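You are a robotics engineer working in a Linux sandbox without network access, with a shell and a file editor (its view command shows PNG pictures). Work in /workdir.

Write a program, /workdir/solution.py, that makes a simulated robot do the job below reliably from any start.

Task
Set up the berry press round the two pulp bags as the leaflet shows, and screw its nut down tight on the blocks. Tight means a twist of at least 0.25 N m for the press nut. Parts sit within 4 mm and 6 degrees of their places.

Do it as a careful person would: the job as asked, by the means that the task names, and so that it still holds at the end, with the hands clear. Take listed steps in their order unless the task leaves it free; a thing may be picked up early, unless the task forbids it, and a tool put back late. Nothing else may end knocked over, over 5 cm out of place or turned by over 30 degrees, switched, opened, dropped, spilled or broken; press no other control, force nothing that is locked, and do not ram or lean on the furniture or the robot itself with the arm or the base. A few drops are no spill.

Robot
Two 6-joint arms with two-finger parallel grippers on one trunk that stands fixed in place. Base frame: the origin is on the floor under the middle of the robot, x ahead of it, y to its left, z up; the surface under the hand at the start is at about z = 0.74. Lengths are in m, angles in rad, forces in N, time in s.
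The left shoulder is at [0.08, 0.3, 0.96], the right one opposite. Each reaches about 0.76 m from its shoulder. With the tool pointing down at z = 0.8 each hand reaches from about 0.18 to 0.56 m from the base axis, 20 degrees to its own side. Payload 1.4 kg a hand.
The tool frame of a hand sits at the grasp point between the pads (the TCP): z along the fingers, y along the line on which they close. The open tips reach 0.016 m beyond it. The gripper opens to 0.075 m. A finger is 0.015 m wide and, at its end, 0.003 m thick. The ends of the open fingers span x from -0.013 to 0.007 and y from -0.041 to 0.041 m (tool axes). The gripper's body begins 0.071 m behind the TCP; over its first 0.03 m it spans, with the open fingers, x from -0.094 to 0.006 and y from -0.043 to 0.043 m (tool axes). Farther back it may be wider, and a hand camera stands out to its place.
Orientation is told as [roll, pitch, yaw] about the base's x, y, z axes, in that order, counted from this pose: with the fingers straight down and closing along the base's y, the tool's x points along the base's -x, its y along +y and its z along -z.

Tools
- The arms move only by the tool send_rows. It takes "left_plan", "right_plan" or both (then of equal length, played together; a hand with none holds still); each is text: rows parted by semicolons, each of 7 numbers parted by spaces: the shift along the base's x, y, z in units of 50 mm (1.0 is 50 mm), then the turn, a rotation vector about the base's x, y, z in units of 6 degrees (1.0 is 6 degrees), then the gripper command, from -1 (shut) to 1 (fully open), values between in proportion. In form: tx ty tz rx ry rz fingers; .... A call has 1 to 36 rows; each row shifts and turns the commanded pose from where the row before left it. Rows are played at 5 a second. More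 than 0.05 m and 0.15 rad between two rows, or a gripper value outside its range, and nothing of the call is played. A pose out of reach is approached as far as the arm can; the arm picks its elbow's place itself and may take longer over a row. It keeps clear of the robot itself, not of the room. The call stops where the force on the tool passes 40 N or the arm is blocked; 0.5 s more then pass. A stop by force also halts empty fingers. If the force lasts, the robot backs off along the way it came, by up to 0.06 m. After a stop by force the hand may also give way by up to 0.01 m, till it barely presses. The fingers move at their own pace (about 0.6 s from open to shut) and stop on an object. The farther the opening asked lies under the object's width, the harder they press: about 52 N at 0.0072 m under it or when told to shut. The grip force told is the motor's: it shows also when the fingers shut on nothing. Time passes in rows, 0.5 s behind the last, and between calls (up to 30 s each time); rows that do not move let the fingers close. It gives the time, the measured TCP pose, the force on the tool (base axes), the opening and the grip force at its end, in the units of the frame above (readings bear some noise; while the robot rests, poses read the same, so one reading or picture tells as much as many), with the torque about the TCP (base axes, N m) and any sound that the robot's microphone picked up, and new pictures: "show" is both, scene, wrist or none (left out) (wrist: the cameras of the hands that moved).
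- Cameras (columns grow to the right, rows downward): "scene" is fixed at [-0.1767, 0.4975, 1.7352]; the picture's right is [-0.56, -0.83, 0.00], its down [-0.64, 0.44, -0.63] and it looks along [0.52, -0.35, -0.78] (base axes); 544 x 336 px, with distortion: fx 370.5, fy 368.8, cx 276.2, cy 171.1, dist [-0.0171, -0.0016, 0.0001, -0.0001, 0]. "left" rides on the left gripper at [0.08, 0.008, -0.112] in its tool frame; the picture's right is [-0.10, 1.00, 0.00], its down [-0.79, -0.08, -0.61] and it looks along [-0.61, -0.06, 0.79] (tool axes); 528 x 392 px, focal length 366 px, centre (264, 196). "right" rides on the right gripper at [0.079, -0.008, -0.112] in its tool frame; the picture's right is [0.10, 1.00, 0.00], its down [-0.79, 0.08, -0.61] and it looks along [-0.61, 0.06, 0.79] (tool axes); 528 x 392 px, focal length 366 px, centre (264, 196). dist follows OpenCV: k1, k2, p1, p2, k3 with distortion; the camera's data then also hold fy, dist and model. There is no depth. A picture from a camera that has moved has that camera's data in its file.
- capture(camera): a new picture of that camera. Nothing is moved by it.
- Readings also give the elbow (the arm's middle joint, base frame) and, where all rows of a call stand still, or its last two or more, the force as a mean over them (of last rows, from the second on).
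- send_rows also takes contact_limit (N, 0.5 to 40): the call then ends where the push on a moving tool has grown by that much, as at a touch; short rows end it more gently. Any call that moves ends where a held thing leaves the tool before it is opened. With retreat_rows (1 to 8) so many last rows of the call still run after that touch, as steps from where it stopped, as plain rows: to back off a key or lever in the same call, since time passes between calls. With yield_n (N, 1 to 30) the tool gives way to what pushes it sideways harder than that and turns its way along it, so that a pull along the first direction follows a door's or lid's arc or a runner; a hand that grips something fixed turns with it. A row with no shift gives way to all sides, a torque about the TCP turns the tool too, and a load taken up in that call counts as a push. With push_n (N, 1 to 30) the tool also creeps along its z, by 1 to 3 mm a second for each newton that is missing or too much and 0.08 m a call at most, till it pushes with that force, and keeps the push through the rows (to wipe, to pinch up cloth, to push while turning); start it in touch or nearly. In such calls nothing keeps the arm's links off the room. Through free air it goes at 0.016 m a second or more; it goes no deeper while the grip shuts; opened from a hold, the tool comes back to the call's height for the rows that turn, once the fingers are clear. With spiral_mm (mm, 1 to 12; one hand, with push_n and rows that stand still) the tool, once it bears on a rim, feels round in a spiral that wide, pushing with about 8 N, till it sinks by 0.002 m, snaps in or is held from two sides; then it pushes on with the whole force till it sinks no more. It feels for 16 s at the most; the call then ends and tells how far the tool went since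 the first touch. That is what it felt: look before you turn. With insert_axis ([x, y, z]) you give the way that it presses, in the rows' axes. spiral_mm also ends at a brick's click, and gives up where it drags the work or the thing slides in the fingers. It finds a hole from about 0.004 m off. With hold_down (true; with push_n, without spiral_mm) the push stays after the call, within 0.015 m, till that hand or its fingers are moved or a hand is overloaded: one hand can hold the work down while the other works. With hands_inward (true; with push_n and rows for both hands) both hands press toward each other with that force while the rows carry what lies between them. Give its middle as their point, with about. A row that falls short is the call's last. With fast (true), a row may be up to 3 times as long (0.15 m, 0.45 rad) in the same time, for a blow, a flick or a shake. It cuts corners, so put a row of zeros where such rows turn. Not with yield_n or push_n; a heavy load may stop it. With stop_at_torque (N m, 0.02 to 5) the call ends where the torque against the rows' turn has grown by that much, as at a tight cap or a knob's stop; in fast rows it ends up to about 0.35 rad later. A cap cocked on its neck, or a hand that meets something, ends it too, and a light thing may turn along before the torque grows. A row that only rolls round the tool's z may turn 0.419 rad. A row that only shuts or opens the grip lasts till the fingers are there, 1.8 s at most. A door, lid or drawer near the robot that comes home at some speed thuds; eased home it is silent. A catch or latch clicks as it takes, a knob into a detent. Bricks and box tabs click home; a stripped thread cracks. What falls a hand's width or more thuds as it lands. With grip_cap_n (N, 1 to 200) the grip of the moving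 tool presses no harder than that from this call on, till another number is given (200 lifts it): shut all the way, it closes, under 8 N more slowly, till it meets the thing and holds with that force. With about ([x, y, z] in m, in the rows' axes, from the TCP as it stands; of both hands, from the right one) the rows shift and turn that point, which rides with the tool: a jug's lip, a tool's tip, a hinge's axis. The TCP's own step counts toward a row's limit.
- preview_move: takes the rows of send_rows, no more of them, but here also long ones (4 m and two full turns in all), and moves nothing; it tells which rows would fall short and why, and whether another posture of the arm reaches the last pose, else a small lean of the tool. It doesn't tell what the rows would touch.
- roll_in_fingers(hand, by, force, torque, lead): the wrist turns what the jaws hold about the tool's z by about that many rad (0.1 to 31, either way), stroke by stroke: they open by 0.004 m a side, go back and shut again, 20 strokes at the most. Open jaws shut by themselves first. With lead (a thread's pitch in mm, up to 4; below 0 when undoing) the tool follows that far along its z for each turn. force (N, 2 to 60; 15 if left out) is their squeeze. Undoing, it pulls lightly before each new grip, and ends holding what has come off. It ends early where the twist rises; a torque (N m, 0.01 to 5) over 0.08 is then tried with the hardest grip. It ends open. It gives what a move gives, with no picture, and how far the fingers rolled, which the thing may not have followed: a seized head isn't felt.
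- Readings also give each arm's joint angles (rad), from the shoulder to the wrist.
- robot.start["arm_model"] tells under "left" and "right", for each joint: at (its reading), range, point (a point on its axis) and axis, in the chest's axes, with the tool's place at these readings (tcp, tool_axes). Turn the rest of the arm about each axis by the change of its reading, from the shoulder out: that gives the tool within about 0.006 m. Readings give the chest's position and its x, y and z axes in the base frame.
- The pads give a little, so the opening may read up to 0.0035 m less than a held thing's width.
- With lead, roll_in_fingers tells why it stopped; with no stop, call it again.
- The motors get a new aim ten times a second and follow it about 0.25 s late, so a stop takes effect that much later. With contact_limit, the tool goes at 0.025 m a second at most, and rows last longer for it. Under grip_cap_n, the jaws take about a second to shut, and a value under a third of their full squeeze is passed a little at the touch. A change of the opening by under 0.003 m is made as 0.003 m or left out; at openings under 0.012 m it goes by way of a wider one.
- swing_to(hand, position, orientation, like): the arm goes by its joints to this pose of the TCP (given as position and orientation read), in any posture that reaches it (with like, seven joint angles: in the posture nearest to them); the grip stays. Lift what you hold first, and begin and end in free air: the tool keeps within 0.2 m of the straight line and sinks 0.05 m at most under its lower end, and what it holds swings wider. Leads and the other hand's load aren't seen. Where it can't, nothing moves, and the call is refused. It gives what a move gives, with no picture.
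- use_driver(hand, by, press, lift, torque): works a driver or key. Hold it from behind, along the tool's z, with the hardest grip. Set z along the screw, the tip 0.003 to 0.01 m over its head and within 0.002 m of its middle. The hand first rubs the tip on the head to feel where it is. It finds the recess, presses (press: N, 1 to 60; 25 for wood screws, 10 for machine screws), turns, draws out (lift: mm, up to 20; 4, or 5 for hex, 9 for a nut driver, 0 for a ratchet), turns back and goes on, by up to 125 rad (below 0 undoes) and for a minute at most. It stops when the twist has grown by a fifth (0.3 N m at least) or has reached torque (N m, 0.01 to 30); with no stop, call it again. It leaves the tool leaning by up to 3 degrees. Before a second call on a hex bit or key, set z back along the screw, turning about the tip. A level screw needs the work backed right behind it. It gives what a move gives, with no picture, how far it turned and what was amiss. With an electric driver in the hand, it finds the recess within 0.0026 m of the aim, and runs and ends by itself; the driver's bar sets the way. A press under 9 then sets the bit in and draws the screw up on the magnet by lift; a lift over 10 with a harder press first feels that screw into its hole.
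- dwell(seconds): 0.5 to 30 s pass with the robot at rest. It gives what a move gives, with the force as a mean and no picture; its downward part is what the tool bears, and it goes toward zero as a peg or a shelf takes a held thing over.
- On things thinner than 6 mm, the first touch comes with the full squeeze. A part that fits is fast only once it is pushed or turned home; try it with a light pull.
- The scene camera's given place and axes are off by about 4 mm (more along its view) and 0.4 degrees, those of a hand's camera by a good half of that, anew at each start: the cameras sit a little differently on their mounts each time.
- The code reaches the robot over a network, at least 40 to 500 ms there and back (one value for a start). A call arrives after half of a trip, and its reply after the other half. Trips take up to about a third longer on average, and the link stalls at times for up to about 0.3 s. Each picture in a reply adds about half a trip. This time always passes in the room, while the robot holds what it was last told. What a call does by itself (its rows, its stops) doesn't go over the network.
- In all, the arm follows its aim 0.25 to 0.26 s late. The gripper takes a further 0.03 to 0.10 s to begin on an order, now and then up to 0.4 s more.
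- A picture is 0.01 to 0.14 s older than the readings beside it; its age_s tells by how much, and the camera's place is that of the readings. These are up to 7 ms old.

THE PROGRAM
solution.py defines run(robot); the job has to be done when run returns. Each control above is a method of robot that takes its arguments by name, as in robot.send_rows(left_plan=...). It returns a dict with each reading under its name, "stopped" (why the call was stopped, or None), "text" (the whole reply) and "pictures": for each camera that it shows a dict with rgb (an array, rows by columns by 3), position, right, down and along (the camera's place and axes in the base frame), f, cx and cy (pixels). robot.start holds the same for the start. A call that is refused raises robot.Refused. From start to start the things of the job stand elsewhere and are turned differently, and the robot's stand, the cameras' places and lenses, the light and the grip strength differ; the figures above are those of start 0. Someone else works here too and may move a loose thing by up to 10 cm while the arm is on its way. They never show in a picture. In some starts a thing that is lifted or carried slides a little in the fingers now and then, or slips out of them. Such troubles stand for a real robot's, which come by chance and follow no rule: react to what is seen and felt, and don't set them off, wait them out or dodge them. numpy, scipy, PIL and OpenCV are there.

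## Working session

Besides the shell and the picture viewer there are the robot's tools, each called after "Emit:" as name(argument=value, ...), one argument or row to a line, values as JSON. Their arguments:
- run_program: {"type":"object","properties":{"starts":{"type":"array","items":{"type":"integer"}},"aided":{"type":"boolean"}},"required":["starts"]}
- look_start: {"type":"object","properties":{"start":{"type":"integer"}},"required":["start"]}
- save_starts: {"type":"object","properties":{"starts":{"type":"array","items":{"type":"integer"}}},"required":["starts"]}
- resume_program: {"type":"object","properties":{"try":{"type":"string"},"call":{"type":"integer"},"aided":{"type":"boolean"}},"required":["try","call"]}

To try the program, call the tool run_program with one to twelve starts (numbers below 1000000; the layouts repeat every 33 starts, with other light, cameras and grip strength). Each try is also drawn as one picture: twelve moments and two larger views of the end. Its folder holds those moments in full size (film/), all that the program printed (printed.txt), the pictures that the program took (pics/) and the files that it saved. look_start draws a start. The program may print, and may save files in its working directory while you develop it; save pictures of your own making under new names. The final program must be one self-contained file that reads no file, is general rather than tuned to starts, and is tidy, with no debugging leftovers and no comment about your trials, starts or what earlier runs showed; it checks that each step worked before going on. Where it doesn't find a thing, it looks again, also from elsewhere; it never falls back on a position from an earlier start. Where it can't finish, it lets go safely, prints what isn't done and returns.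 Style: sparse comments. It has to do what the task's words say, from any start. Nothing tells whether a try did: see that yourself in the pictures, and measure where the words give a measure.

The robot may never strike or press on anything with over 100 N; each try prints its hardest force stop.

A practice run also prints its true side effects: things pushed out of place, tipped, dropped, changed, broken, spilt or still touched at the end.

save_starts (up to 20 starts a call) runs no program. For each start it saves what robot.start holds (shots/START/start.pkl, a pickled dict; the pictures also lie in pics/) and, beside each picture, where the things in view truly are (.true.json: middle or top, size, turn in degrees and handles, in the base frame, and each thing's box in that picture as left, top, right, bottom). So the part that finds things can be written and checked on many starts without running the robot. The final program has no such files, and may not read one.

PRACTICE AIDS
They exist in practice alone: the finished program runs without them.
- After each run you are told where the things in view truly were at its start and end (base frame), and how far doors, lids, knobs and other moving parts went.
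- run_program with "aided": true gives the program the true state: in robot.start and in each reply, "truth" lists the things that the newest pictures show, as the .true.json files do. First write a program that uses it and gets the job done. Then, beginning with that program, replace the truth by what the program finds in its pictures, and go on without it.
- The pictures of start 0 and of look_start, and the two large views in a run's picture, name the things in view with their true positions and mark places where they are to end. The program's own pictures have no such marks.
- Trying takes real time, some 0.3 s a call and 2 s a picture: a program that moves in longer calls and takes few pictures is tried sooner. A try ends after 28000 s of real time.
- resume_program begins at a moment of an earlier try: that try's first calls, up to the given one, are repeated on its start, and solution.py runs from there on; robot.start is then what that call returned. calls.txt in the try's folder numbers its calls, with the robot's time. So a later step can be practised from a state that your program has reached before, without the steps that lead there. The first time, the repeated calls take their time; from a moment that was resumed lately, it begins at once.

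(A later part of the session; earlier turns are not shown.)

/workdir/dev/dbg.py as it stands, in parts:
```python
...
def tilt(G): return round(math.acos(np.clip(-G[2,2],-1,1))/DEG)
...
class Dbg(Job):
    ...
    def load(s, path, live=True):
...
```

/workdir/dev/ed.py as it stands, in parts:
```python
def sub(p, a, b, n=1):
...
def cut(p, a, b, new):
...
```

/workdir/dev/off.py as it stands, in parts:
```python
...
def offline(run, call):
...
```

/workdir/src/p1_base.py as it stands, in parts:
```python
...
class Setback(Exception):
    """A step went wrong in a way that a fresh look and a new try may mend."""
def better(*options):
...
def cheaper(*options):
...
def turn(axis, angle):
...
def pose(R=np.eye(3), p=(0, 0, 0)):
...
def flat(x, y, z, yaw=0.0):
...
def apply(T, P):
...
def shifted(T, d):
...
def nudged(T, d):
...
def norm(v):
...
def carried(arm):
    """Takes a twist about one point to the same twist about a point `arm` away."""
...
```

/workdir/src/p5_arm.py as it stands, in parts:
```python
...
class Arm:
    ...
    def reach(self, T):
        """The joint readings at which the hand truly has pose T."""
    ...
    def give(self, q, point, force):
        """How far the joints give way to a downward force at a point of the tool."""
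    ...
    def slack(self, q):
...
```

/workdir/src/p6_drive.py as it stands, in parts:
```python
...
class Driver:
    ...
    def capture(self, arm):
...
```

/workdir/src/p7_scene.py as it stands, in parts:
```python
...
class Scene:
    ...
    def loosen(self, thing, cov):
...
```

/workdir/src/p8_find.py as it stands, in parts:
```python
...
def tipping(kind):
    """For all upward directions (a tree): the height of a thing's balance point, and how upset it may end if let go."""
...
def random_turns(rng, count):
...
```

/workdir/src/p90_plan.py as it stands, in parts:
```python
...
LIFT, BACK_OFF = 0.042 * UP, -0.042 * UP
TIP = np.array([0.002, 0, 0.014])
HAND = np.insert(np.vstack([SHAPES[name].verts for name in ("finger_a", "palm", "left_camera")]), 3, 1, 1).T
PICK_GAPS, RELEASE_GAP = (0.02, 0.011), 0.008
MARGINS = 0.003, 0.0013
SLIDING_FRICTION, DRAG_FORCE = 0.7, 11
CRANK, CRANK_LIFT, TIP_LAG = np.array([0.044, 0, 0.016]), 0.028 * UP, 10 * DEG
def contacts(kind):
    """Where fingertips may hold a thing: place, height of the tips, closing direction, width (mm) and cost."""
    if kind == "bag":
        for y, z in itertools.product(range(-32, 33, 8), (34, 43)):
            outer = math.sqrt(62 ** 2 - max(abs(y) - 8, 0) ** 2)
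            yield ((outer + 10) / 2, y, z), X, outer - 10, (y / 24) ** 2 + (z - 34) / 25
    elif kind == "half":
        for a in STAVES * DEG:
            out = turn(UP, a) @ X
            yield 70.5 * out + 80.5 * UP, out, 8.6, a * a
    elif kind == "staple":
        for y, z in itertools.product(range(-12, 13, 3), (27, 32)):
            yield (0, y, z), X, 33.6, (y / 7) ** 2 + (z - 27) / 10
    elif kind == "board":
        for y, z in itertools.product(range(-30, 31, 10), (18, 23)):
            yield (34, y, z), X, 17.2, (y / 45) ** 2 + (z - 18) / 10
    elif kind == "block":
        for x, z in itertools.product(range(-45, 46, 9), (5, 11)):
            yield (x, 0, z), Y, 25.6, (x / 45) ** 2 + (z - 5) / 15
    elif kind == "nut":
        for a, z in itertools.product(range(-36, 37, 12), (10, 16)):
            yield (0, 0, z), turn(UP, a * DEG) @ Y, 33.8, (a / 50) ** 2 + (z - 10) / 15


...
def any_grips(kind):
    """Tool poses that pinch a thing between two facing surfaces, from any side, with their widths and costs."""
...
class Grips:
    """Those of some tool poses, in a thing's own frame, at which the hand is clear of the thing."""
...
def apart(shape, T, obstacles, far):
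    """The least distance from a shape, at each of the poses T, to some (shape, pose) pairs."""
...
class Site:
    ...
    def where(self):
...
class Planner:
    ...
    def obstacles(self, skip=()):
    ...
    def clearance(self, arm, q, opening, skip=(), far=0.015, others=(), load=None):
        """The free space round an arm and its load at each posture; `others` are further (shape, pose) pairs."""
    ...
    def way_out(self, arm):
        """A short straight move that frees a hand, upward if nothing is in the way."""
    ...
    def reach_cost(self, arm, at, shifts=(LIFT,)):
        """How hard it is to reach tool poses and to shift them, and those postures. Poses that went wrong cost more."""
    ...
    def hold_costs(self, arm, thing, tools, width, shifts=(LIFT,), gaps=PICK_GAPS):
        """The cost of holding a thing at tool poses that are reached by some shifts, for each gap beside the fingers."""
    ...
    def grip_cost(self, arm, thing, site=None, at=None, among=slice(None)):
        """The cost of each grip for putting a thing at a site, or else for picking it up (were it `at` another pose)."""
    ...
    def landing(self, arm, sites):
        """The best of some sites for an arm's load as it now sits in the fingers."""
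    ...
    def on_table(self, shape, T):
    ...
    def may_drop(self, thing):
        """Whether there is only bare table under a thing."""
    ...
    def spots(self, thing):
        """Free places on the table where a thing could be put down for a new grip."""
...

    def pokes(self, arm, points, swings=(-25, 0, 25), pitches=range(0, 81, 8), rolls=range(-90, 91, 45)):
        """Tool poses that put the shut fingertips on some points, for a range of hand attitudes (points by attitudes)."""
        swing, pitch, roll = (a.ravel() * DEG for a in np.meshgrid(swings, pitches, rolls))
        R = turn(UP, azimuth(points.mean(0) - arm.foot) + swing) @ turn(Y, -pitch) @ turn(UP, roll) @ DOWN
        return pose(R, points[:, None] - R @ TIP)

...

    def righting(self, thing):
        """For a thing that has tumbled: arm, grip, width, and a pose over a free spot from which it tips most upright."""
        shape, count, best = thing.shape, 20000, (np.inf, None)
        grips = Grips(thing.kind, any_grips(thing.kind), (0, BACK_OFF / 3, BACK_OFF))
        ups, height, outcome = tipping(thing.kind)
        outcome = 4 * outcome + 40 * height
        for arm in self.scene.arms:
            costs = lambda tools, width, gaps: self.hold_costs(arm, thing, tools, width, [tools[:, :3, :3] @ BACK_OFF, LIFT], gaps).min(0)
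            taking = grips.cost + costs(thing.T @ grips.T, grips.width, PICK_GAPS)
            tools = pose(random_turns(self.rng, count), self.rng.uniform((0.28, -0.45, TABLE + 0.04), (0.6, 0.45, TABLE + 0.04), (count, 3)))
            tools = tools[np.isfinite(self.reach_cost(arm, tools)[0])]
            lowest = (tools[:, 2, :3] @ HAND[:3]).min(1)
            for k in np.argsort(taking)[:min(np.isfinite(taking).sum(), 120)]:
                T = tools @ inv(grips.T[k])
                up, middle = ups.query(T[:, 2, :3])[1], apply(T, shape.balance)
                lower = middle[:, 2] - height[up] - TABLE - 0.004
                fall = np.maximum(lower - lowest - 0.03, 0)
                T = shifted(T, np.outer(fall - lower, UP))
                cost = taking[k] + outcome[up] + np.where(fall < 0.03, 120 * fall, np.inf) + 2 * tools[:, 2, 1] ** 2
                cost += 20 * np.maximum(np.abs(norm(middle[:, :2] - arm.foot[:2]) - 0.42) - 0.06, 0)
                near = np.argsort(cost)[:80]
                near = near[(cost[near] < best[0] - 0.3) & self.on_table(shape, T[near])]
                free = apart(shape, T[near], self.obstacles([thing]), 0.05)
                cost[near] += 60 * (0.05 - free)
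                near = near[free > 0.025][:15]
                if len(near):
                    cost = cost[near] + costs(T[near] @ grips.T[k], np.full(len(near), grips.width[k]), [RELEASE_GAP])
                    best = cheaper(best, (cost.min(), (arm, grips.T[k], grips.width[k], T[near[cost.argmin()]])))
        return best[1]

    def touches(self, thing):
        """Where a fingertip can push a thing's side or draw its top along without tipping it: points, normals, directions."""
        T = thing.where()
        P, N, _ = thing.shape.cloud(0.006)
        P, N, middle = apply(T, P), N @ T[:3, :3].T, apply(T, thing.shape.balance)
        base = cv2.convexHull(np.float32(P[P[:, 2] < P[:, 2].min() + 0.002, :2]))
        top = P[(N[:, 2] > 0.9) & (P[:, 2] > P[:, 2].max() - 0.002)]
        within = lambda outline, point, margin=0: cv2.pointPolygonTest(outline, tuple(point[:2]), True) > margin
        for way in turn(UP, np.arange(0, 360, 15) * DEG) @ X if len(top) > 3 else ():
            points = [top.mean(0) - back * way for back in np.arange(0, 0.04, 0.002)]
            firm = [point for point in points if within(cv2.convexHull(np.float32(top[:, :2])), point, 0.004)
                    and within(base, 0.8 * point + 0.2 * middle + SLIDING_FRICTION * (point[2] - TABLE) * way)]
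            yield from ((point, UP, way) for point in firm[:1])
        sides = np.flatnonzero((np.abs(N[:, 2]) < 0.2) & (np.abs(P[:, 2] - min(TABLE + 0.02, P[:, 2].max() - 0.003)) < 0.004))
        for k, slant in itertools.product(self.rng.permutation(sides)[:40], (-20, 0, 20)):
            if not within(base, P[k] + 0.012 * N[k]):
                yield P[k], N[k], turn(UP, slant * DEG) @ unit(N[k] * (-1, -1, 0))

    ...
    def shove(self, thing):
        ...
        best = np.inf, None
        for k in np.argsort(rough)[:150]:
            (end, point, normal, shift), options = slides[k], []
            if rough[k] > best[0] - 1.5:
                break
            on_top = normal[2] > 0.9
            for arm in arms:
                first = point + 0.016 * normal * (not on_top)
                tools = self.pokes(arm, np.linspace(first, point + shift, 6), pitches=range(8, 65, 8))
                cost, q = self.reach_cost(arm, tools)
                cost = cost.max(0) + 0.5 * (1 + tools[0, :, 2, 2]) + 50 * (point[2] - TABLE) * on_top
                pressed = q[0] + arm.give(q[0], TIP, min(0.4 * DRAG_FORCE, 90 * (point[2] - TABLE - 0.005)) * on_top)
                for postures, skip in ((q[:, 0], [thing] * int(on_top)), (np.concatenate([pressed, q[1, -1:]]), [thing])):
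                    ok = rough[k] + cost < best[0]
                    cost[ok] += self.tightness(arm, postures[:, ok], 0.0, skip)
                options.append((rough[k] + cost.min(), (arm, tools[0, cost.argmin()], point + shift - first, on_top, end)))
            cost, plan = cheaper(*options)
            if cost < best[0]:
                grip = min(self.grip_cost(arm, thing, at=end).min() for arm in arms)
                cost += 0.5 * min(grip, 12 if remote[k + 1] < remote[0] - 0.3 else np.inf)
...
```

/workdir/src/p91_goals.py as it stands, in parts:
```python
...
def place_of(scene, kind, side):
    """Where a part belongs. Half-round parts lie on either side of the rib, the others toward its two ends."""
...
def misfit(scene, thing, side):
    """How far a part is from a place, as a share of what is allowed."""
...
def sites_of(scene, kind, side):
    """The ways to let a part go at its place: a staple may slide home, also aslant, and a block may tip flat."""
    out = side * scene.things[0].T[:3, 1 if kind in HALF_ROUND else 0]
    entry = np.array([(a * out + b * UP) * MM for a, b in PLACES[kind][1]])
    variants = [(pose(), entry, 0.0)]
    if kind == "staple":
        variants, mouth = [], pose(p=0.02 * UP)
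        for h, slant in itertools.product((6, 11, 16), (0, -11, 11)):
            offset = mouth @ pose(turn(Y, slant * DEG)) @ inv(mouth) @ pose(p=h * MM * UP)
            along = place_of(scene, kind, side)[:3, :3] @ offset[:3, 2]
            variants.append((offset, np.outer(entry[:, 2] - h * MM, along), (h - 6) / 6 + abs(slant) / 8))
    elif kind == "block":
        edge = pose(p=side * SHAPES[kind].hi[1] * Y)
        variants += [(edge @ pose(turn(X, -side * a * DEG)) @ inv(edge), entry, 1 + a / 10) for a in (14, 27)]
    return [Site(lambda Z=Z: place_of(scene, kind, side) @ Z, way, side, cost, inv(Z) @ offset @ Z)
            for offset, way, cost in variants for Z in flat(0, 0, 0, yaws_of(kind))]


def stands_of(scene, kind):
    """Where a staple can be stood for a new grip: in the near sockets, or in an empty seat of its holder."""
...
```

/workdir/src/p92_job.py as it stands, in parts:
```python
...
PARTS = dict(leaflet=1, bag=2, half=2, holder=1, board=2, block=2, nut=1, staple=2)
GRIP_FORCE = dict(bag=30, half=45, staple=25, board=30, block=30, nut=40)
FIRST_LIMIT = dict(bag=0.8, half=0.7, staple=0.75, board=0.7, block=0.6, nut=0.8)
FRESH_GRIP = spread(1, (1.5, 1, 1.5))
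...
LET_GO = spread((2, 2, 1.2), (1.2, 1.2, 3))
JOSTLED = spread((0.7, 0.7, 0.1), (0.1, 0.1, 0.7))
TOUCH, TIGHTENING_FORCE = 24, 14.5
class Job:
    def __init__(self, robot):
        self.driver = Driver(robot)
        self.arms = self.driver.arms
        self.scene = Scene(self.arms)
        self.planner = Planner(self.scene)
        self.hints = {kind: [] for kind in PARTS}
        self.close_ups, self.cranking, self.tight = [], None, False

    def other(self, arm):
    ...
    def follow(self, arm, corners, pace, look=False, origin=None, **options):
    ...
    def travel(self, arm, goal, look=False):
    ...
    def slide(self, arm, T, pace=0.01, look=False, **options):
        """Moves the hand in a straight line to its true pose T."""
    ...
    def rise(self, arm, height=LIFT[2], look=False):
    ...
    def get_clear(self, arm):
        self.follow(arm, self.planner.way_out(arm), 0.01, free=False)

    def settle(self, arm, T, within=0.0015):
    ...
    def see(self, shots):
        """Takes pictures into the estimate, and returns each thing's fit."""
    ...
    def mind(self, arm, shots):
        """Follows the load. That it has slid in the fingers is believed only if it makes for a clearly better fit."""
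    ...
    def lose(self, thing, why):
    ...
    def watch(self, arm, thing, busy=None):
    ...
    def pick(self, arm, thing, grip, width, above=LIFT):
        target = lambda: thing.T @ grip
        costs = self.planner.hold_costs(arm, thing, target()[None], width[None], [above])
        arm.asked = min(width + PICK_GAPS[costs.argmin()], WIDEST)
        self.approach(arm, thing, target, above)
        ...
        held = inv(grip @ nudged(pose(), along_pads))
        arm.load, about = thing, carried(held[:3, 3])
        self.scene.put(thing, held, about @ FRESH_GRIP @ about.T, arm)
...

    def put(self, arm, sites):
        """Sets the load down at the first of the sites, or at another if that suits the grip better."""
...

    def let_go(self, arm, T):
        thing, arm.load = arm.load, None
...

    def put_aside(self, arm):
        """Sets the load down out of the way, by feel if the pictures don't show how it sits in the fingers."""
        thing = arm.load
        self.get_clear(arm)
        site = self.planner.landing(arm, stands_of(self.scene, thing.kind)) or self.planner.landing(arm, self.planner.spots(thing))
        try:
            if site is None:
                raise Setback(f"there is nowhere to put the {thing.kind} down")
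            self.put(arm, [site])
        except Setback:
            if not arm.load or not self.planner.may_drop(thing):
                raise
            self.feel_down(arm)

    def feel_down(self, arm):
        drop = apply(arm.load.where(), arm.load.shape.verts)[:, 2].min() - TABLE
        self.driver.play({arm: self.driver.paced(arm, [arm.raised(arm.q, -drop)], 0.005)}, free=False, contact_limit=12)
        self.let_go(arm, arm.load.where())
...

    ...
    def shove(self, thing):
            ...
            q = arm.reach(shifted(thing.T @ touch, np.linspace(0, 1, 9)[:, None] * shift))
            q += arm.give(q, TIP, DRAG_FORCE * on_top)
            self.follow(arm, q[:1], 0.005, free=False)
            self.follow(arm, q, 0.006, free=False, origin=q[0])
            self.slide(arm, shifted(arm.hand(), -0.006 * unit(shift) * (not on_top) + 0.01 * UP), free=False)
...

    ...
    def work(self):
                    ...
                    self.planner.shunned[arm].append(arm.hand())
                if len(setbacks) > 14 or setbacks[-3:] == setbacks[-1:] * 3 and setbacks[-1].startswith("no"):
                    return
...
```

View /workdir/v/a.png

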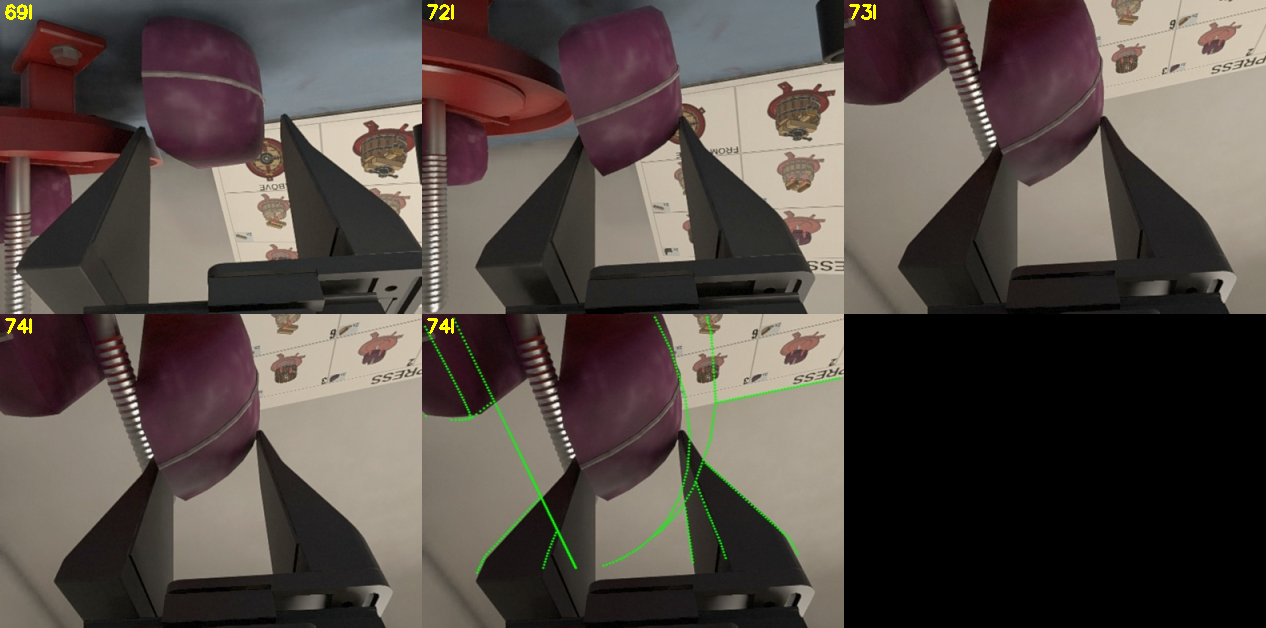

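```bash
cd /workdir && cat > dev/grips.py <<'E'
import glob,re,collections,sys
S=collections.defaultdict(list)
for f in sorted(glob.glob('/workdir/runs/0*/log.txt')):
    if int(f.split('/')[3][:3])<int(sys.argv[2]): continue
    L=open(f).read().split('\n')
    for i,l in enumerate(L):
        m=re.search(r'PICK (\w+)\(\S+ y-?\d+ l(\d+)\) (\w+) grip \[(.*)\] tilt (\d+)',l)
        if not m or m[1]!=sys.argv[1] or int(m[2])>10: continue
        j=i+1
        while j<len(L) and not re.search('RESULT|RECOVER|PICK|DROP|SHOVE',L[j]): j+=1
        if j>=len(L) or 'DROP' in L[j]: continue
        g=[float(x) for x in m[4].split()]
        seg=L[i:j]; sees=[s for s in seg if ' see ' in s]
        big=0
        for s in sees:
            v=re.findall(r'\|(\S+) (\S+) (\S+)\]',s)
            if v: big=max(big,abs(float(v[0][1])))
        out='ok' if 'RESULT' in L[j] else ' '.join(L[j].split()[3:])[-22:]
        if out=='ok' and big>6: out='swung%d'%big
        S[(abs(round(g[1]/8)*8),'high' if g[2]>55 else 'low',int(m[5])//20*20)].append((out,f.split('/')[3][:3]+'_'+f.split('/')[3][9:]))
for k in sorted(S): print(k,len(S[k]),[o for o in S[k] if o[0]!='ok'])
E
python3 dev/grips.py bag 20
```

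```text
(0, 'low', 0) 2 []
(0, 'low', 20) 9 []
(8, 'high', 40) 1 [(' right arm was stopped', '026_109')]
(8, 'low', 0) 11 [('ag is not where it was', '026_112')]
(8, 'low', 20) 3 []
(8, 'low', 40) 3 [(' right arm was stopped', '026_109'), ('swung6', '026_126')]
(16, 'high', 20) 3 []
(16, 'high', 40) 2 []
(24, 'high', 0) 3 []
(24, 'high', 20) 1 []
(24, 'high', 40) 4 [('t arm has no clear way', '026_121')]
(24, 'low', 0) 2 []
(24, 'low', 40) 27 [("he bag doesn't go down", '024_27'), ('ck is not where it was', '025_12'), ('ag is not where it was', '025_66'), ('swung23', '033_205'), ('le is not where it was', '034_221'), ('ped from the left hand', '035_138')]
(32, 'high', 20) 1 []
(32, 'high', 40) 42 [('ped from the left hand', '025_66'), ('swung7', '026_108'), ('swung15', '026_108'), ('swung7', '026_112'), ('ag is not where it was', '026_113'), ('swung12', '033_200'), (' right arm was stopped', '033_200'), ('swung11', '033_216'), ('ag is not where it was', '034_221'), ('e left arm was stopped', '035_102'), ('swung11', '035_129'), ('ifted in the left hand', '035_99'), ('swung10', '035_99')]
(32, 'low', 40) 47 [('ag is not where it was', '024_27'), ('ag is not where it was', '026_121'), ('e left arm was stopped', '035_137')]
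```

```bash
cd /workdir && cat dev/ed.py && cat dev/t4.py && grep -n "def tipping" -A22 src/p8_find.py && grep -n "class Fit" -A22 src/p7_scene.py
```

```text
def sub(p, a, b, n=1):
    p='/workdir/'+p; s=open(p).read(); assert s.count(a)>=1, (p,a); open(p,'w').write(s.replace(a,b) if n==0 else s.replace(a,b,n))
def cut(p, a, b, new):
    p='/workdir/'+p; s=open(p).read(); i=s.index(a); k=s.index(b,i) if b else len(s); open(p,'w').write(s[:i]+new+s[k:])
exec(open('/workdir/dev/dbg.py').read())
L=pickle.load(open('/workdir/dev/layouts.pkl','rb'))
KNOWN={0:(.49,.03),4:(.49,-.07),2:(.59,-.02),32:(.54,.13),7:(.44,-.07),11:(.54,.03),12:(.49,-.12),20:(.49,.03),26:(.54,-.07),31:(.54,-.07)}
class Ideal(Job):
    def __init__(s,n,dx):
        class R: start=pickle.load(open(f'/workdir/shots/{n}/start.pkl','rb'))
        super().__init__(R); sc=s.scene; s.out=[]
        for a in s.arms: a.q=a.own(TOUR[0]); a.opening=a.asked=0.0; a.calibration[0]=-dx
        px,py=np.round((L[n]['press']-(0.49,0.03))/0.05)*0.05+(0.49,0.03)
        pr=sc.add('press',flat(px,py,TABLE),STANDING); sc.table=np.array([(0.2,-0.65),(0.95,0.62)])
        for t in L[n]['things']:
            k=KIND[t['name']]; sc.add(k,flat(*t['centre'][:2],t['foot_top_z'][0],t['yaw']*DEG)@pose(p=-SHAPES[k].centre*(1,1,0)),STANDING)
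        C=np.array([(px+a,py+b) for a in(-.05,0,.05) for b in(-.05,0,.05)]); C=C[np.argsort(norm(C-L[n]['press']))]
        d=apart(pr.shape,flat(*C.T,TABLE),[(t.shape,t.T) for t in sc.things[1:]],0.01)
        pr.T=flat(*KNOWN.get(n,C[np.argmax(d>0.006)]),TABLE)
    def pick(s,arm,t,G,w,*a):
        g=int(np.abs(GRIPS[t.kind].T-G).sum((1,2)).argmin()); s.cur=t,g; s.cost=s.planner.grip_cost(arm,t,among=[g])[g]
    def put(s,arm,sites):
        (t,g),site=s.cur,sites[0]; c=s.planner.grip_cost(arm,t,site,among=[g])[g]
        s.out.append('%s%s%s%d(%.0f,%.0f)'%(t.kind[:3],('+%.1f'%site.cost if site.cost else '') if site.side else '~',arm.side[0].upper(),tilt(GRIPS[t.kind].T[g]),s.cost,c)); t.T=site.rest()
    def forget(s,t): pass
    def survey(s): pass
    def shove(s,t):
        t0=time.time(); r=s.planner.shove(t)
        if r: s.out.append('%s%s(%d,%d,tilt%d,turn%d,%.0fs)'%('DRAG' if r[3] else 'PUSH',r[0].side[0],*r[2][:2]*1e3,tilt(r[1]),gap(t.T,r[4])[5]/DEG,time.time()-t0)); t.T=r[4]
        return bool(r)
    def set_upright(s,t):
        t0=time.time(); r=s.planner.righting(t)
        if r:
            a,G,w,T=r; ups,h,o=tipping(t.kind); k=ups.query(T[2,:3])[1]; R0=min(rests_of(t.kind),key=lambda R:abs(upset(t.kind,R[2,:3])-o[k]))
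            s.out.append('RIGHT%s(w%d,tilt%d->%d,close%.1f,lean%d->%d,fall%d,%.0fs)'%(a.side[0],w*1e3,tilt(t.T@G),tilt(T@G),(T@G)[2,1],upset(t.kind,T[2,:3])/DEG,o[k]/DEG,(apply(T,t.shape.verts)[:,2].min()-TABLE)*1e3,time.time()-t0))
            t.T=flat(*apply(T,t.shape.centre)[:2],TABLE,yaw_of(T))@R0
        return bool(r)
def solve(n,dx):
    j=Ideal(n,dx); t0=time.time()
    for kind in os.environ.get("KINDS"," ".join(PLACES)).split():
        for _ in range(9):
            if not free_sides(j.scene,kind): break
            loose=[t for t in j.scene.of(kind) if not t.side]
            if not loose: j.out.append(kind+'?'); break
            try: j.install(kind)
            except Setback as e:
                j.out.append('%s-FAIL%s'%(kind.upper(),[int(np.isfinite(j.planner.grip_cost(a,t)).sum()) for t in loose for a in j.arms]))
                sd=free_sides(j.scene,kind)[0]; loose[0].T=place_of(j.scene,kind,sd); loose[0].side=sd
        else: j.out.append('LOOP')
    print(n,j.scene.things[0].T[:2,3],' '.join(j.out),'%.0fs'%(time.time()-t0),flush=True); return j
if __name__=='__main__':
    for n in sys.argv[2:]: solve(int(n),float(sys.argv[1])*MM)
29:def tipping(kind):
30-    """For all upward directions (a tree): the height of a thing's balance point, and how upset it may end if let go."""
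31-    shape, n = SHAPES[kind], np.arange(4000) + 0.5
32-    z, turns = 1 - 2 * n / len(n), n * math.pi * (3 - math.sqrt(5))
33-    ups = cKDTree(np.c_[np.sqrt(1 - z * z) * np.cos(turns), np.sqrt(1 - z * z) * np.sin(turns), z])
34-    height, near = ((shape.balance - shape.verts) @ ups.data.T).max(0), ups.query(ups.data, 30)[1]
35-    end = near[np.arange(len(n)), height[near[:, :12]].argmin(1)]
36-    for _ in range(8):
37-        end = end[end]
38-    return ups, height, upset(kind, ups.data[end])[near].max(1)
39-
40-
41-def random_turns(rng, count):
42-    return Rotation.from_quat(rng.normal(size=(count, 4))).as_matrix()
43-
44-
45-def template(kind, rest, fine=False):
46-    """Points just inside and just outside a thing in pose `rest`, their materials, and weights that reward a match."""
47-    shape, rng = SHAPES[kind], np.random.default_rng(0)
48-    P, N, stuff = shape.cloud(shape.radius / 14)
49-    margin = shape.radius / 6 if fine else 0.011
50-    inner, outer = apply(rest, P - 0.002 * N), apply(rest, P + margin * N)
51-    wanted = lambda points: fine | (stuff < UNSEEN) & (points[:, 2] > -0.002) & (points[:, 2] < 0.094)
26:class Fit:
27-    """How well a thing's model sits on a picture: edge points tried, share of them matched, share of its own colour."""
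28-
29-    def __init__(self, count=0, edges=0.0, colour=0.0):
30-        self.count, self.edges, self.colour = count, edges, colour
31-        self.good = count >= 15 and edges > 0.36 and colour > 0.4
32-        self.gone = count >= 25 and colour < 0.25
33-        self.bad = self.gone or count >= 25 and edges < 0.25
34-
35-
36-def pooled(fits):
37-    """One Fit for several pictures. It is good if any of them is."""
38-    counts = np.array([fit.count for fit in fits])
39-    total = Fit(counts.sum(), *np.average([(fit.edges, fit.colour) for fit in fits], 0, counts)) if counts.any() else Fit()
40-    if any(fit.good for fit in fits):
41-        total.good, total.gone, total.bad = True, False, False
42-    return total
43-
44-
45-class Scene:
46-    def __init__(self, arms):
47-        self.arms, self.things = arms, []
48-        self.slots = {arm: slice(42 * i, 42 * i + 42) for i, arm in enumerate(arms)}
```

```bash
cd /workdir && cat > /tmp/e.py <<'E'
exec(open('/workdir/dev/ed.py').read())
P,J,G='src/p90_plan.py','src/p92_job.py','src/p91_goals.py'
sub(G,"""        edge = pose(p=side * SHAPES[kind].hi[1] * Y)
        variants += [(edge @ pose(turn(X, -side * a * DEG)) @ inv(edge), entry, 1 + a / 10) for a in (14, 27)]
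""","""        edge = pose(p=side * SHAPES[kind].hi[1] * Y)
        for lean, outward in [(7, 1.2)] if side > 0 else [(14, 0), (27, 0)]:
            variants.append((edge @ pose(turn(X, -side * lean * DEG), -outward * MM * Y) @ inv(edge), entry, 1 + lean / 10 + outward))
""")
sub(P,"""itertools.product(range(-32, 33, 8), (34, 43)):""","""itertools.product(range(-32, 33, 8), (26, 34, 43)):""")
sub(P,"""(y / 24) ** 2 + (z - 34) / 25""","""(y / 24) ** 2 + (z - 26) / 25 * (1 + (y / 16) ** 2)""")
sub(P,"SLIDING_FRICTION, DRAG_FORCE = 0.7, 11","SLIDING_FRICTION = 0.7\nDRAG_FORCE = {kind: 5.5 + 2 * weight for kind, weight in WEIGHT.items()}")
cut(P,"    def righting(self, thing):","    def touches(self, thing):",'''    def backing_cost(self, arm, thing, tools, width, gaps):
        return self.hold_costs(arm, thing, tools, width, [tools[:, :3, :3] @ BACK_OFF, LIFT], gaps).min(0)

    def unloading(self, arm, thing, grips):
        """The cheapest of some (cost, grip, width), with a pose over a free spot from which the thing tips most upright."""
        shape, count, best = thing.shape, 20000, (np.inf, None)
        ups, height, outcome = tipping(thing.kind)
        outcome = 4 * outcome + 40 * height
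        tools = pose(random_turns(self.rng, count), self.rng.uniform((0.28, -0.45, TABLE + 0.04), (0.6, 0.45, TABLE + 0.04), (count, 3)))
        tools = tools[np.isfinite(self.reach_cost(arm, tools)[0])]
        lowest = (tools[:, 2, :3] @ HAND[:3]).min(1)
        for taking, grip, width in grips:
            T = tools @ inv(grip)
            up, middle = ups.query(T[:, 2, :3])[1], apply(T, shape.balance)
            lower = middle[:, 2] - height[up] - TABLE - 0.004
            fall = np.maximum(lower - lowest - 0.03, 0)
            T = shifted(T, np.outer(fall - lower, UP))
            cost = taking + outcome[up] + np.where(fall < 0.03, 120 * fall, np.inf) + 2 * tools[:, 2, 1] ** 2
            cost += 20 * np.maximum(np.abs(norm(middle[:, :2] - arm.foot[:2]) - 0.42) - 0.06, 0)
            near = np.argsort(cost)[:80]
            near = near[(cost[near] < best[0] - 0.3) & self.on_table(shape, T[near])]
            free = apart(shape, T[near], self.obstacles([thing]), 0.05)
            cost[near] += 60 * (0.05 - free)
            near = near[free > 0.025][:15]
            if len(near):
                cost = cost[near] + self.backing_cost(arm, thing, T[near] @ grip, np.full(len(near), width), [RELEASE_GAP])
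                best = cheaper(best, (cost.min(), (arm, grip, width, T[near[cost.argmin()]])))
        return best

    def righting(self, thing):
        """For a thing that has tumbled: arm, grip, width, and the pose to let it go in."""
        grips, plans = Grips(thing.kind, any_grips(thing.kind), (0, BACK_OFF / 3, BACK_OFF)), []
        for arm in self.scene.arms:
            taking = grips.cost + self.backing_cost(arm, thing, thing.T @ grips.T, grips.width, PICK_GAPS)
            best = np.argsort(taking)[:min(np.isfinite(taking).sum(), 120)]
            plans.append(self.unloading(arm, thing, zip(taking[best], grips.T[best], grips.width[best])))
        return cheaper(*plans)[1]

''')
sub(P,"""                tools = self.pokes(arm, np.linspace(first, point + shift, 6), pitches=range(8, 65, 8))
                cost, q = self.reach_cost(arm, tools)
""","""                tools = self.pokes(arm, np.linspace(first, point + shift, 6), (-25, 0, 25), range(8, 65, 8), range(-90, 91, 30))
                # only a pad draws a thing along, and it touches only if the finger stands steeper than its back
                tools = tools[:, np.abs(tools[0, :, 2, 1]) < -1.05 * tools[0, :, 2, 2]] if on_top else tools
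                cost, q = self.reach_cost(arm, tools)
""")
sub(P,"min(0.4 * DRAG_FORCE, 90","min(0.4 * DRAG_FORCE[thing.kind], 90")
sub(P,"def pokes(self, arm, points, swings=(-25, 0, 25), pitches=range(0, 81, 8), rolls=range(-90, 91, 45)):","def pokes(self, arm, points, swings, pitches, rolls):")
sub(J,"arm.give(q, TIP, DRAG_FORCE * on_top)","arm.give(q, TIP, DRAG_FORCE[thing.kind] * on_top)")
sub(J,"self.follow(arm, q, 0.006, free=False, origin=q[0])","self.follow(arm, q, 0.004, free=False, origin=q[0], contact_limit=TOUCH)")
sub(J,"self.follow(arm, self.planner.way_out(arm), 0.01, free=False)","self.follow(arm, self.planner.way_out(arm), 0.004, free=False)")
sub(J,"half=0.7, staple","half=0.6, staple")
sub(J,"GRIP_FORCE = dict(bag=30,","GRIP_FORCE = dict(bag=42,")
sub(J,"self.close_ups, self.cranking, self.tight = [], None, False","self.close_ups, self.fumbles, self.cranking, self.tight = [], 0, None, False")
sub(J,"        arm.load, about = thing, carried(held[:3, 3])","        arm.load, self.fumbles, about = thing, 0, carried(held[:3, 3])")
cut(J,"    def put(self, arm, sites):","    def let_go(self, arm, T):",'''    def suits(self, arm, site):
        """Whether the hand can bring its load to a site, as that sits in the fingers now."""
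        q = arm.reach(site.where() @ inv(arm.load.T))[None]
        return arm.slack(q)[0] > -0.03 and self.planner.clearance(arm, q, arm.opening, [arm.load])[0] > self.planner.margin / 2

    def put(self, arm, sites):
        """Sets the load down at the first of the sites, or at another if that suits the grip better."""
        thing, helper, watched = arm.load, self.other(arm), []
        target = lambda shift=0: shifted(site.where(), shift) @ inv(thing.T)
        both = lambda shots: shots + [self.driver.capture(helper) for _ in watched]
        for _ in range(3):
            site = self.planner.landing(arm, sites) or sites[0]
            self.mind(arm, self.travel(arm, arm.reach(target(site.entry[0])), True))
            if self.suits(arm, site):
                watched = self.watch(helper, thing, arm.reach(target(site.entry[-1])))
                if watched:
                    self.mind(arm, [self.driver.capture(arm)] + watched)
            if self.suits(arm, site):
                self.mind(arm, both(self.slide(arm, target(site.entry[-1]), look=True)))
            if self.suits(arm, site):
                break
        else:
            raise Setback(f"the {thing.kind} can't be put down with this grip")
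        for allowed in (0.004, 0.006, 0.008):
            self.settle(arm, target(site.entry[-1]))
            self.mind(arm, both(self.slide(arm, target(), 0.005, True, free=False)))
            error, height = gap(site.where(), thing.where()), gap(site.rest(), thing.where())[2]
            if (error[2] < allowed or thing.kind == "staple" and height < 0.016) and norm(error[3:]) < 7 * DEG:
                break
            self.mind(arm, both(self.slide(arm, target(site.entry[-1]), look=True)))
        else:
            raise Setback(f"the {thing.kind} doesn't go down")
        if norm(error[:2]) > 0.0015 and thing.kind != "staple":
            self.settle(arm, target())
        self.let_go(arm, nudged(site.rest(), gap(site.where(), thing.where()) * (1, 1, 0, 0, 0, 1)))
        for neighbour in self.scene.things:
            if neighbour.side:
                self.scene.loosen(neighbour, JOSTLED)
        fit = self.see(both(self.rise(arm, look=True)))[thing]
        if not fit.good or site.side and (fit.edges < 0.5 or misfit(self.scene, thing, site.side) > 0.6):
            self.scene.loosen(thing, LET_GO)
            if not any([self.see(self.watch(a, thing))[thing].good for a in (arm, helper)]) and not fit.good:
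                self.lose(thing, "is not where it was put")

''')
cut(J,"    def put_aside(self, arm):","    def feel_down(self, arm):",'''    def put_aside(self, arm):
        """Sets the load down out of the way: squarely if that can be done, else by feel."""
        thing, planner = arm.load, self.planner
        self.get_clear(arm)
        self.fumbles += 1
        if self.fumbles < 3:
            site = planner.landing(arm, stands_of(self.scene, thing.kind)) or planner.landing(arm, planner.spots(thing))
            if site:
                return self.put(arm, [site])
        plan = planner.unloading(arm, thing, [(0, inv(thing.T), arm.opening)])[1]
        if plan:
            self.travel(arm, arm.reach(shifted(plan[-1] @ inv(thing.T), LIFT)))
        if not planner.may_drop(thing):
            raise Setback(f"there is nowhere to put the {thing.kind} down")
        self.feel_down(arm)

''')
sub(J,"if len(setbacks) > 14 or","if len(setbacks) > 20 or")
E
python3 /tmp/e.py && export OMP_NUM_THREADS=1 OPENBLAS_NUM_THREADS=1 && (KINDS="bag block" timeout 560 python3 dev/t4.py 0 2 11 21 0 4 7 12 > /tmp/o1 2>&1 & KINDS="bag block" timeout 560 python3 dev/t4.py 0 26 27 32 10 22 13 30 31 > /tmp/o2 2>&1; wait; cat /tmp/o1 /tmp/o2)
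```

```text
2 [ 0.59 -0.02] bagR49(3,0) bag~L28(0,0) bagR49(3,1) PUSHr(-34,-11,tilt8,turn-8,2s) PUSHr(-35,-6,tilt8,turn-14,2s) PUSHr(-2,-35,tilt16,turn-1,2s) PUSHr(-2,35,tilt8,turn-6,7s) PUSHr(-35,7,tilt8,turn6,3s) PUSHr(3,-35,tilt16,turn-8,2s) PUSHr(34,-9,tilt8,turn-16,3s) PUSHr(26,-23,tilt16,turn-2,2s) PUSHr(30,-19,tilt8,turn16,5s) LOOP 53s
11 [0.54 0.03] bagL49(3,0) bag~R14(0,0) bagL49(3,1) blo+2.9L49(2,3) PUSHr(-17,73,tilt64,turn25,6s) DRAGr(-100,-173,tilt56,turn0,1s) bloR42(2,0) 47s
21 [ 0.54 -0.02] bagR49(3,0) bagL49(3,1) blo~R0(0,0) bloR42(2,1) DRAGr(-193,-51,tilt56,turn0,3s) blo+2.4R21(1,2) 26s
0 [0.49 0.03] bag~R35(3,0) bagR49(3,0) bag~L28(4,0) bagL49(3,1) bloL35(2,0) bloR28(1,0) 16s
4 [ 0.49 -0.07] bagR49(3,0) bag~L21(1,0) bagR49(3,1) bloR21(1,0) bloR21(1,0) 13s
7 [ 0.44 -0.07] bagR0(2,1) bag~L0(0,0) bagL49(3,1) bloR14(1,0) bloR14(1,0) 18s
12 [ 0.49 -0.12] bagL49(3,0) DRAGr(-98,-98,tilt32,turn0,3s) bag~R28(0,0) bagR49(3,1) bloR14(1,0) bloR0(1,0) 17s
26 [ 0.54 -0.07] bagR42(4,1) PUSHr(-41,-62,tilt40,turn36,29s) PUSHr(46,30,tilt40,turn27,2s) bag~R49(3,0) bagL49(3,1) blo~R7(0,0) bloR42(2,1) bloR42(2,1) 57s
27 [0.54 0.03] bagL49(3,0) DRAGr(-90,-155,tilt48,turn0,2s) bag~R35(1,0) bagL49(3,1) blo+2.9L49(2,3) bloR42(2,0) 21s
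32 [0.54 0.13] bagR49(3,0) bagL49(3,1) blo+2.9L35(2,3) bloL49(2,0) 8s
10 [ 0.49 -0.02] bagL49(11,0) PUSHr(38,-64,tilt32,turn-36,27s) bag~R35(1,0) bagL49(3,1) bloR21(1,0) bloR21(1,0) 42s
22 [ 0.49 -0.02] bagL49(3,0) DRAGr(-31,-115,tilt32,turn0,50s) bagR49(4,1) bloR21(1,0) bloR21(1,0) 63s
13 [0.49 0.03] bagL49(3,0) bag~R0(0,0) bagR49(3,1) bloR42(2,0) bloR28(4,0) 18s
30 [0.54 0.03] bagL49(3,0) bagR49(5,1) blo~R0(0,0) bloL42(2,1) bloR42(2,0) 18s
31 [ 0.54 -0.07] bagL49(3,0) bag~R21(1,0) bagL49(3,1) bloR42(2,1) bloR28(1,0) 10s
```

```bash
cd /workdir && grep -n "def suits\|def unloading\|fumbles\|lean, outward" src/*.py | cut -c1-140; export OMP_NUM_THREADS=1 OPENBLAS_NUM_THREADS=1; cat > /tmp/a.py <<'E'
exec(open('/workdir/dev/off.py').read())
j=offline('035_start101',291); sc=j.scene; pl=j.planner
t=[t for t in sc.of('block')][0]; G=GRIPS['block']
print(sc.things[0].T[:3,3], [a.foot for a in j.arms])
for side in (1,-1):
  for s in sites_of(sc,'block',side):
    for a in j.arms:
        tools=s.where()@G.T
        r,q=pl.reach_cost(a,tools,s.entry); c=pl.grip_cost(a,t,s)
        ok=np.isfinite(r)
        cl=pl.clearance(a,q[0][ok],G.width[ok]+RELEASE_GAP,[t]) if ok.any() else np.zeros(0)
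        k=np.argsort(-cl)[:3]
        print(side,'cost%.1f'%s.cost,a.side,'reach',ok.sum(),'fin',np.isfinite(c).sum(),'best %.1f'%c.min(),[(int(G.T[ok][i][0,3]*1e3),tilt(G.T[ok][i]),round(cl[i]*1e3,1)) for i in k])
print(len(G.T), sorted({tilt(T) for T in G.T}))
E
python3 /tmp/a.py
```

```text
src/p90_plan.py:357:    def unloading(self, arm, thing, grips):
src/p91_goals.py:60:        for lean, outward in [(7, 1.2)] if side > 0 else [(14, 0), (27, 0)]:
src/p92_job.py:28:        self.close_ups, self.fumbles, self.cranking, self.tight = [], 0, None, False
src/p92_job.py:231:        arm.load, self.fumbles, about = thing, 0, carried(held[:3, 3])
src/p92_job.py:235:    def suits(self, arm, site):
src/p92_job.py:289:        self.fumbles += 1
src/p92_job.py:290:        if self.fumbles < 3:
[ 0.598 -0.021  0.74 ] [array([0.06, 0.3 , 0.96]), array([ 0.06, -0.3 ,  0.96])]
1 cost0.0 left reach 4 fin 0 best inf [(13, 84, np.float64(0.5)), (4, 84, np.float64(0.5)), (13, 84, np.float64(0.4))]
1 cost0.0 right reach 0 fin 0 best inf []
1 cost0.0 left reach 4 fin 0 best inf [(-13, 84, np.float64(0.5)), (-4, 84, np.float64(0.5)), (-13, 84, np.float64(0.4))]
1 cost0.0 right reach 0 fin 0 best inf []
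1 cost2.9 left reach 8 fin 2 best 4.1 [(31, 84, np.float64(8.8)), (31, 84, np.float64(5.6)), (22, 84, np.float64(1.4))]
1 cost2.9 right reach 9 fin 3 best 4.1 [(-31, 77, np.float64(8.6)), (-31, 77, np.float64(6.5)), (-40, 77, np.float64(4.7))]
1 cost2.9 left reach 8 fin 2 best 4.1 [(-31, 84, np.float64(8.8)), (-31, 84, np.float64(5.6)), (-22, 84, np.float64(1.4))]
1 cost2.9 right reach 9 fin 3 best 4.1 [(31, 77, np.float64(8.6)), (31, 77, np.float64(6.5)), (40, 77, np.float64(4.7))]
-1 cost0.0 left reach 74 fin 35 best 0.3 [(-46, 63, np.float64(13.9)), (-45, 56, np.float64(12.2)), (-36, 56, np.float64(11.6))]
-1 cost0.0 right reach 118 fin 47 best 0.1 [(46, 63, np.float64(14.2)), (37, 63, np.float64(12.6)), (46, 70, np.float64(12.5))]
-1 cost0.0 left reach 74 fin 35 best 0.3 [(46, 63, np.float64(13.9)), (45, 56, np.float64(12.2)), (36, 56, np.float64(11.6))]
-1 cost0.0 right reach 118 fin 47 best 0.1 [(-46, 63, np.float64(14.2)), (-37, 63, np.float64(12.6)), (-46, 70, np.float64(12.5))]
-1 cost2.4 left reach 222 fin 111 best 2.5 [(-46, 63, np.float64(14.9)), (-45, 56, np.float64(13.0)), (-37, 63, np.float64(12.5))]
-1 cost2.4 right reach 307 fin 140 best 2.5 [(46, 70, np.float64(15.0)), (46, 63, np.float64(13.4)), (37, 70, np.float64(12.3))]
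-1 cost2.4 left reach 222 fin 111 best 2.5 [(46, 63, np.float64(14.9)), (45, 56, np.float64(13.0)), (37, 63, np.float64(12.5))]
-1 cost2.4 right reach 307 fin 140 best 2.5 [(-46, 70, np.float64(15.0)), (-46, 63, np.float64(13.4)), (-37, 70, np.float64(12.3))]
-1 cost3.7 left reach 344 fin 325 best 3.8 [(-46, 70, np.float64(14.3)), (-46, 63, np.float64(14.3)), (42, 56, np.float64(12.5))]
-1 cost3.7 right reach 433 fin 402 best 3.8 [(46, 70, np.float64(13.8)), (-48, 14, np.float64(13.2)), (47, 77, np.float64(13.0))]
-1 cost3.7 left reach 344 fin 325 best 3.8 [(46, 70, np.float64(14.3)), (46, 63, np.float64(14.3)), (-42, 56, np.float64(12.5))]
-1 cost3.7 right reach 433 fin 402 best 3.8 [(-46, 70, np.float64(13.8)), (48, 14, np.float64(13.2)), (-47, 77, np.float64(13.0))]
949 [0, 7, 14, 21, 28, 35, 42, 49, 56, 63, 70, 77, 84]
```

```bash
cd /workdir && export OMP_NUM_THREADS=1 OPENBLAS_NUM_THREADS=1; cat > /tmp/a.py <<'E'
exec(open('/workdir/dev/off.py').read())
for run,call in (('035_start101',291),('033_start200',None)):
    if call is None: call=max(int(f[-7:-4]) for f in glob.glob('/workdir/runs/'+run+'/st/[0-9]*.pkl'))
    j=offline(run,call); sc=j.scene; pl=j.planner
    t=[t for t in sc.of('block')][0]; G=GRIPS['block']; tl=np.array([tilt(T) for T in G.T])
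    edge=pose(p=SHAPES['block'].hi[1]*Y); entry=sites_of(sc,'block',1)[0].entry
    print(run,sc.things[0].T[:3,3])
    for lean,out,yaw in [(0,0,0),(0,0,3),(7,1.2,0),(7,1.2,3),(11,2,0),(11,2,3),(0,0,10),(0,0,20)]:
        s=''
        for a in j.arms:
            T=place_of(sc,'block',1)@flat(0,0,0,yaw*a.sign*DEG)@edge@pose(turn(X,-lean*DEG),-out*MM*Y)@inv(edge)
            q=a.reach(np.array([shifted(T@G.T,d) for d in (0,*entry)])); sl=a.slack(q).min(0); ok=sl>-0.1
            cl=np.zeros(len(sl)); 
            if ok.any(): cl[ok]=pl.clearance(a,q[0][ok],G.width[ok]+RELEASE_GAP,[t])
            sl=np.where(cl>0.004,sl,-1)
            s+=' | %s '%a.side+' '.join('%d:%.2f'%(k,sl[tl==k].max()) for k in (49,56,63,70,77,84))
        print(lean,yaw,s)
    print('table-pickable tilts',sorted({(int(tl[k]),int(np.sign(G.T[k][2,0]))) for k in range(len(tl)) if (G.T[k]@HAND)[2].min()>0.003 and tl[k]>40}))
E
python3 /tmp/a.py
```

```text
035_start101 [ 0.598 -0.021  0.74 ]
0 0  | left 49:-1.00 56:-1.00 63:-1.00 70:-1.00 77:-1.00 84:0.03 | right 49:-1.00 56:-1.00 63:-1.00 70:-1.00 77:-1.00 84:-0.05
0 3  | left 49:-1.00 56:-1.00 63:-1.00 70:-1.00 77:0.05 84:0.08 | right 49:-1.00 56:-1.00 63:-1.00 70:0.03 77:0.08 84:-0.01
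7 0  | left 49:-1.00 56:-1.00 63:-1.00 70:-1.00 77:-0.00 84:0.04 | right 49:-1.00 56:-1.00 63:-1.00 70:-1.00 77:0.06 84:-0.04
7 3  | left 49:-1.00 56:-1.00 63:0.00 70:0.01 77:0.18 84:0.09 | right 49:-1.00 56:-1.00 63:0.08 70:0.11 77:0.10 84:0.01
11 0  | left 49:-1.00 56:-1.00 63:-1.00 70:-0.07 77:0.15 84:0.05 | right 49:-1.00 56:-1.00 63:-1.00 70:-0.00 77:0.07 84:-0.03
11 3  | left 49:-1.00 56:0.03 63:0.02 70:0.21 77:0.19 84:0.10 | right 49:0.01 56:0.13 63:0.16 70:0.23 77:0.12 84:0.02
0 10  | left 49:-0.09 56:-1.00 63:-1.00 70:0.29 77:0.26 84:0.21 | right 49:0.02 56:-0.03 63:0.08 70:0.27 77:0.18 84:0.12
0 20  | left 49:-1.00 56:0.20 63:0.49 70:0.50 77:0.44 84:0.40 | right 49:-0.01 56:0.36 63:0.50 70:0.41 77:0.35 84:0.30
table-pickable tilts [(42, -1), (42, 1), (49, -1), (56, -1)]
033_start200 [ 0.6   -0.023  0.74 ]
0 0  | left 49:-1.00 56:-1.00 63:-1.00 70:-1.00 77:-1.00 84:0.02 | right 49:-1.00 56:-1.00 63:-1.00 70:-1.00 77:-1.00 84:-0.05
0 3  | left 49:-1.00 56:-1.00 63:-1.00 70:-1.00 77:0.03 84:0.07 | right 49:-1.00 56:-1.00 63:-1.00 70:0.02 77:0.07 84:-0.00
7 0  | left 49:-1.00 56:-1.00 63:-1.00 70:-1.00 77:-0.03 84:0.04 | right 49:-1.00 56:-1.00 63:-1.00 70:-1.00 77:0.03 84:-0.04
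7 3  | left 49:-1.00 56:-1.00 63:-0.01 70:-0.02 77:0.17 84:0.09 | right 49:-1.00 56:-1.00 63:0.08 70:0.08 77:0.11 84:0.01
11 0  | left 49:-1.00 56:-1.00 63:-1.00 70:-0.07 77:0.14 84:0.05 | right 49:-1.00 56:-1.00 63:-1.00 70:-0.04 77:0.08 84:-0.03
11 3  | left 49:-1.00 56:0.03 63:0.01 70:0.20 77:0.19 84:0.10 | right 49:0.01 56:0.12 63:0.15 70:0.23 77:0.12 84:0.02
0 10  | left 49:-1.00 56:-1.00 63:-1.00 70:0.28 77:0.26 84:0.20 | right 49:0.02 56:-0.03 63:0.05 70:0.27 77:0.18 84:0.12
0 20  | left 49:-1.00 56:0.20 63:0.48 70:0.49 77:0.43 84:0.39 | right 49:-0.05 56:0.35 63:0.50 70:0.42 77:0.35 84:0.30
table-pickable tilts [(42, -1), (42, 1), (49, -1), (56, -1)]
```

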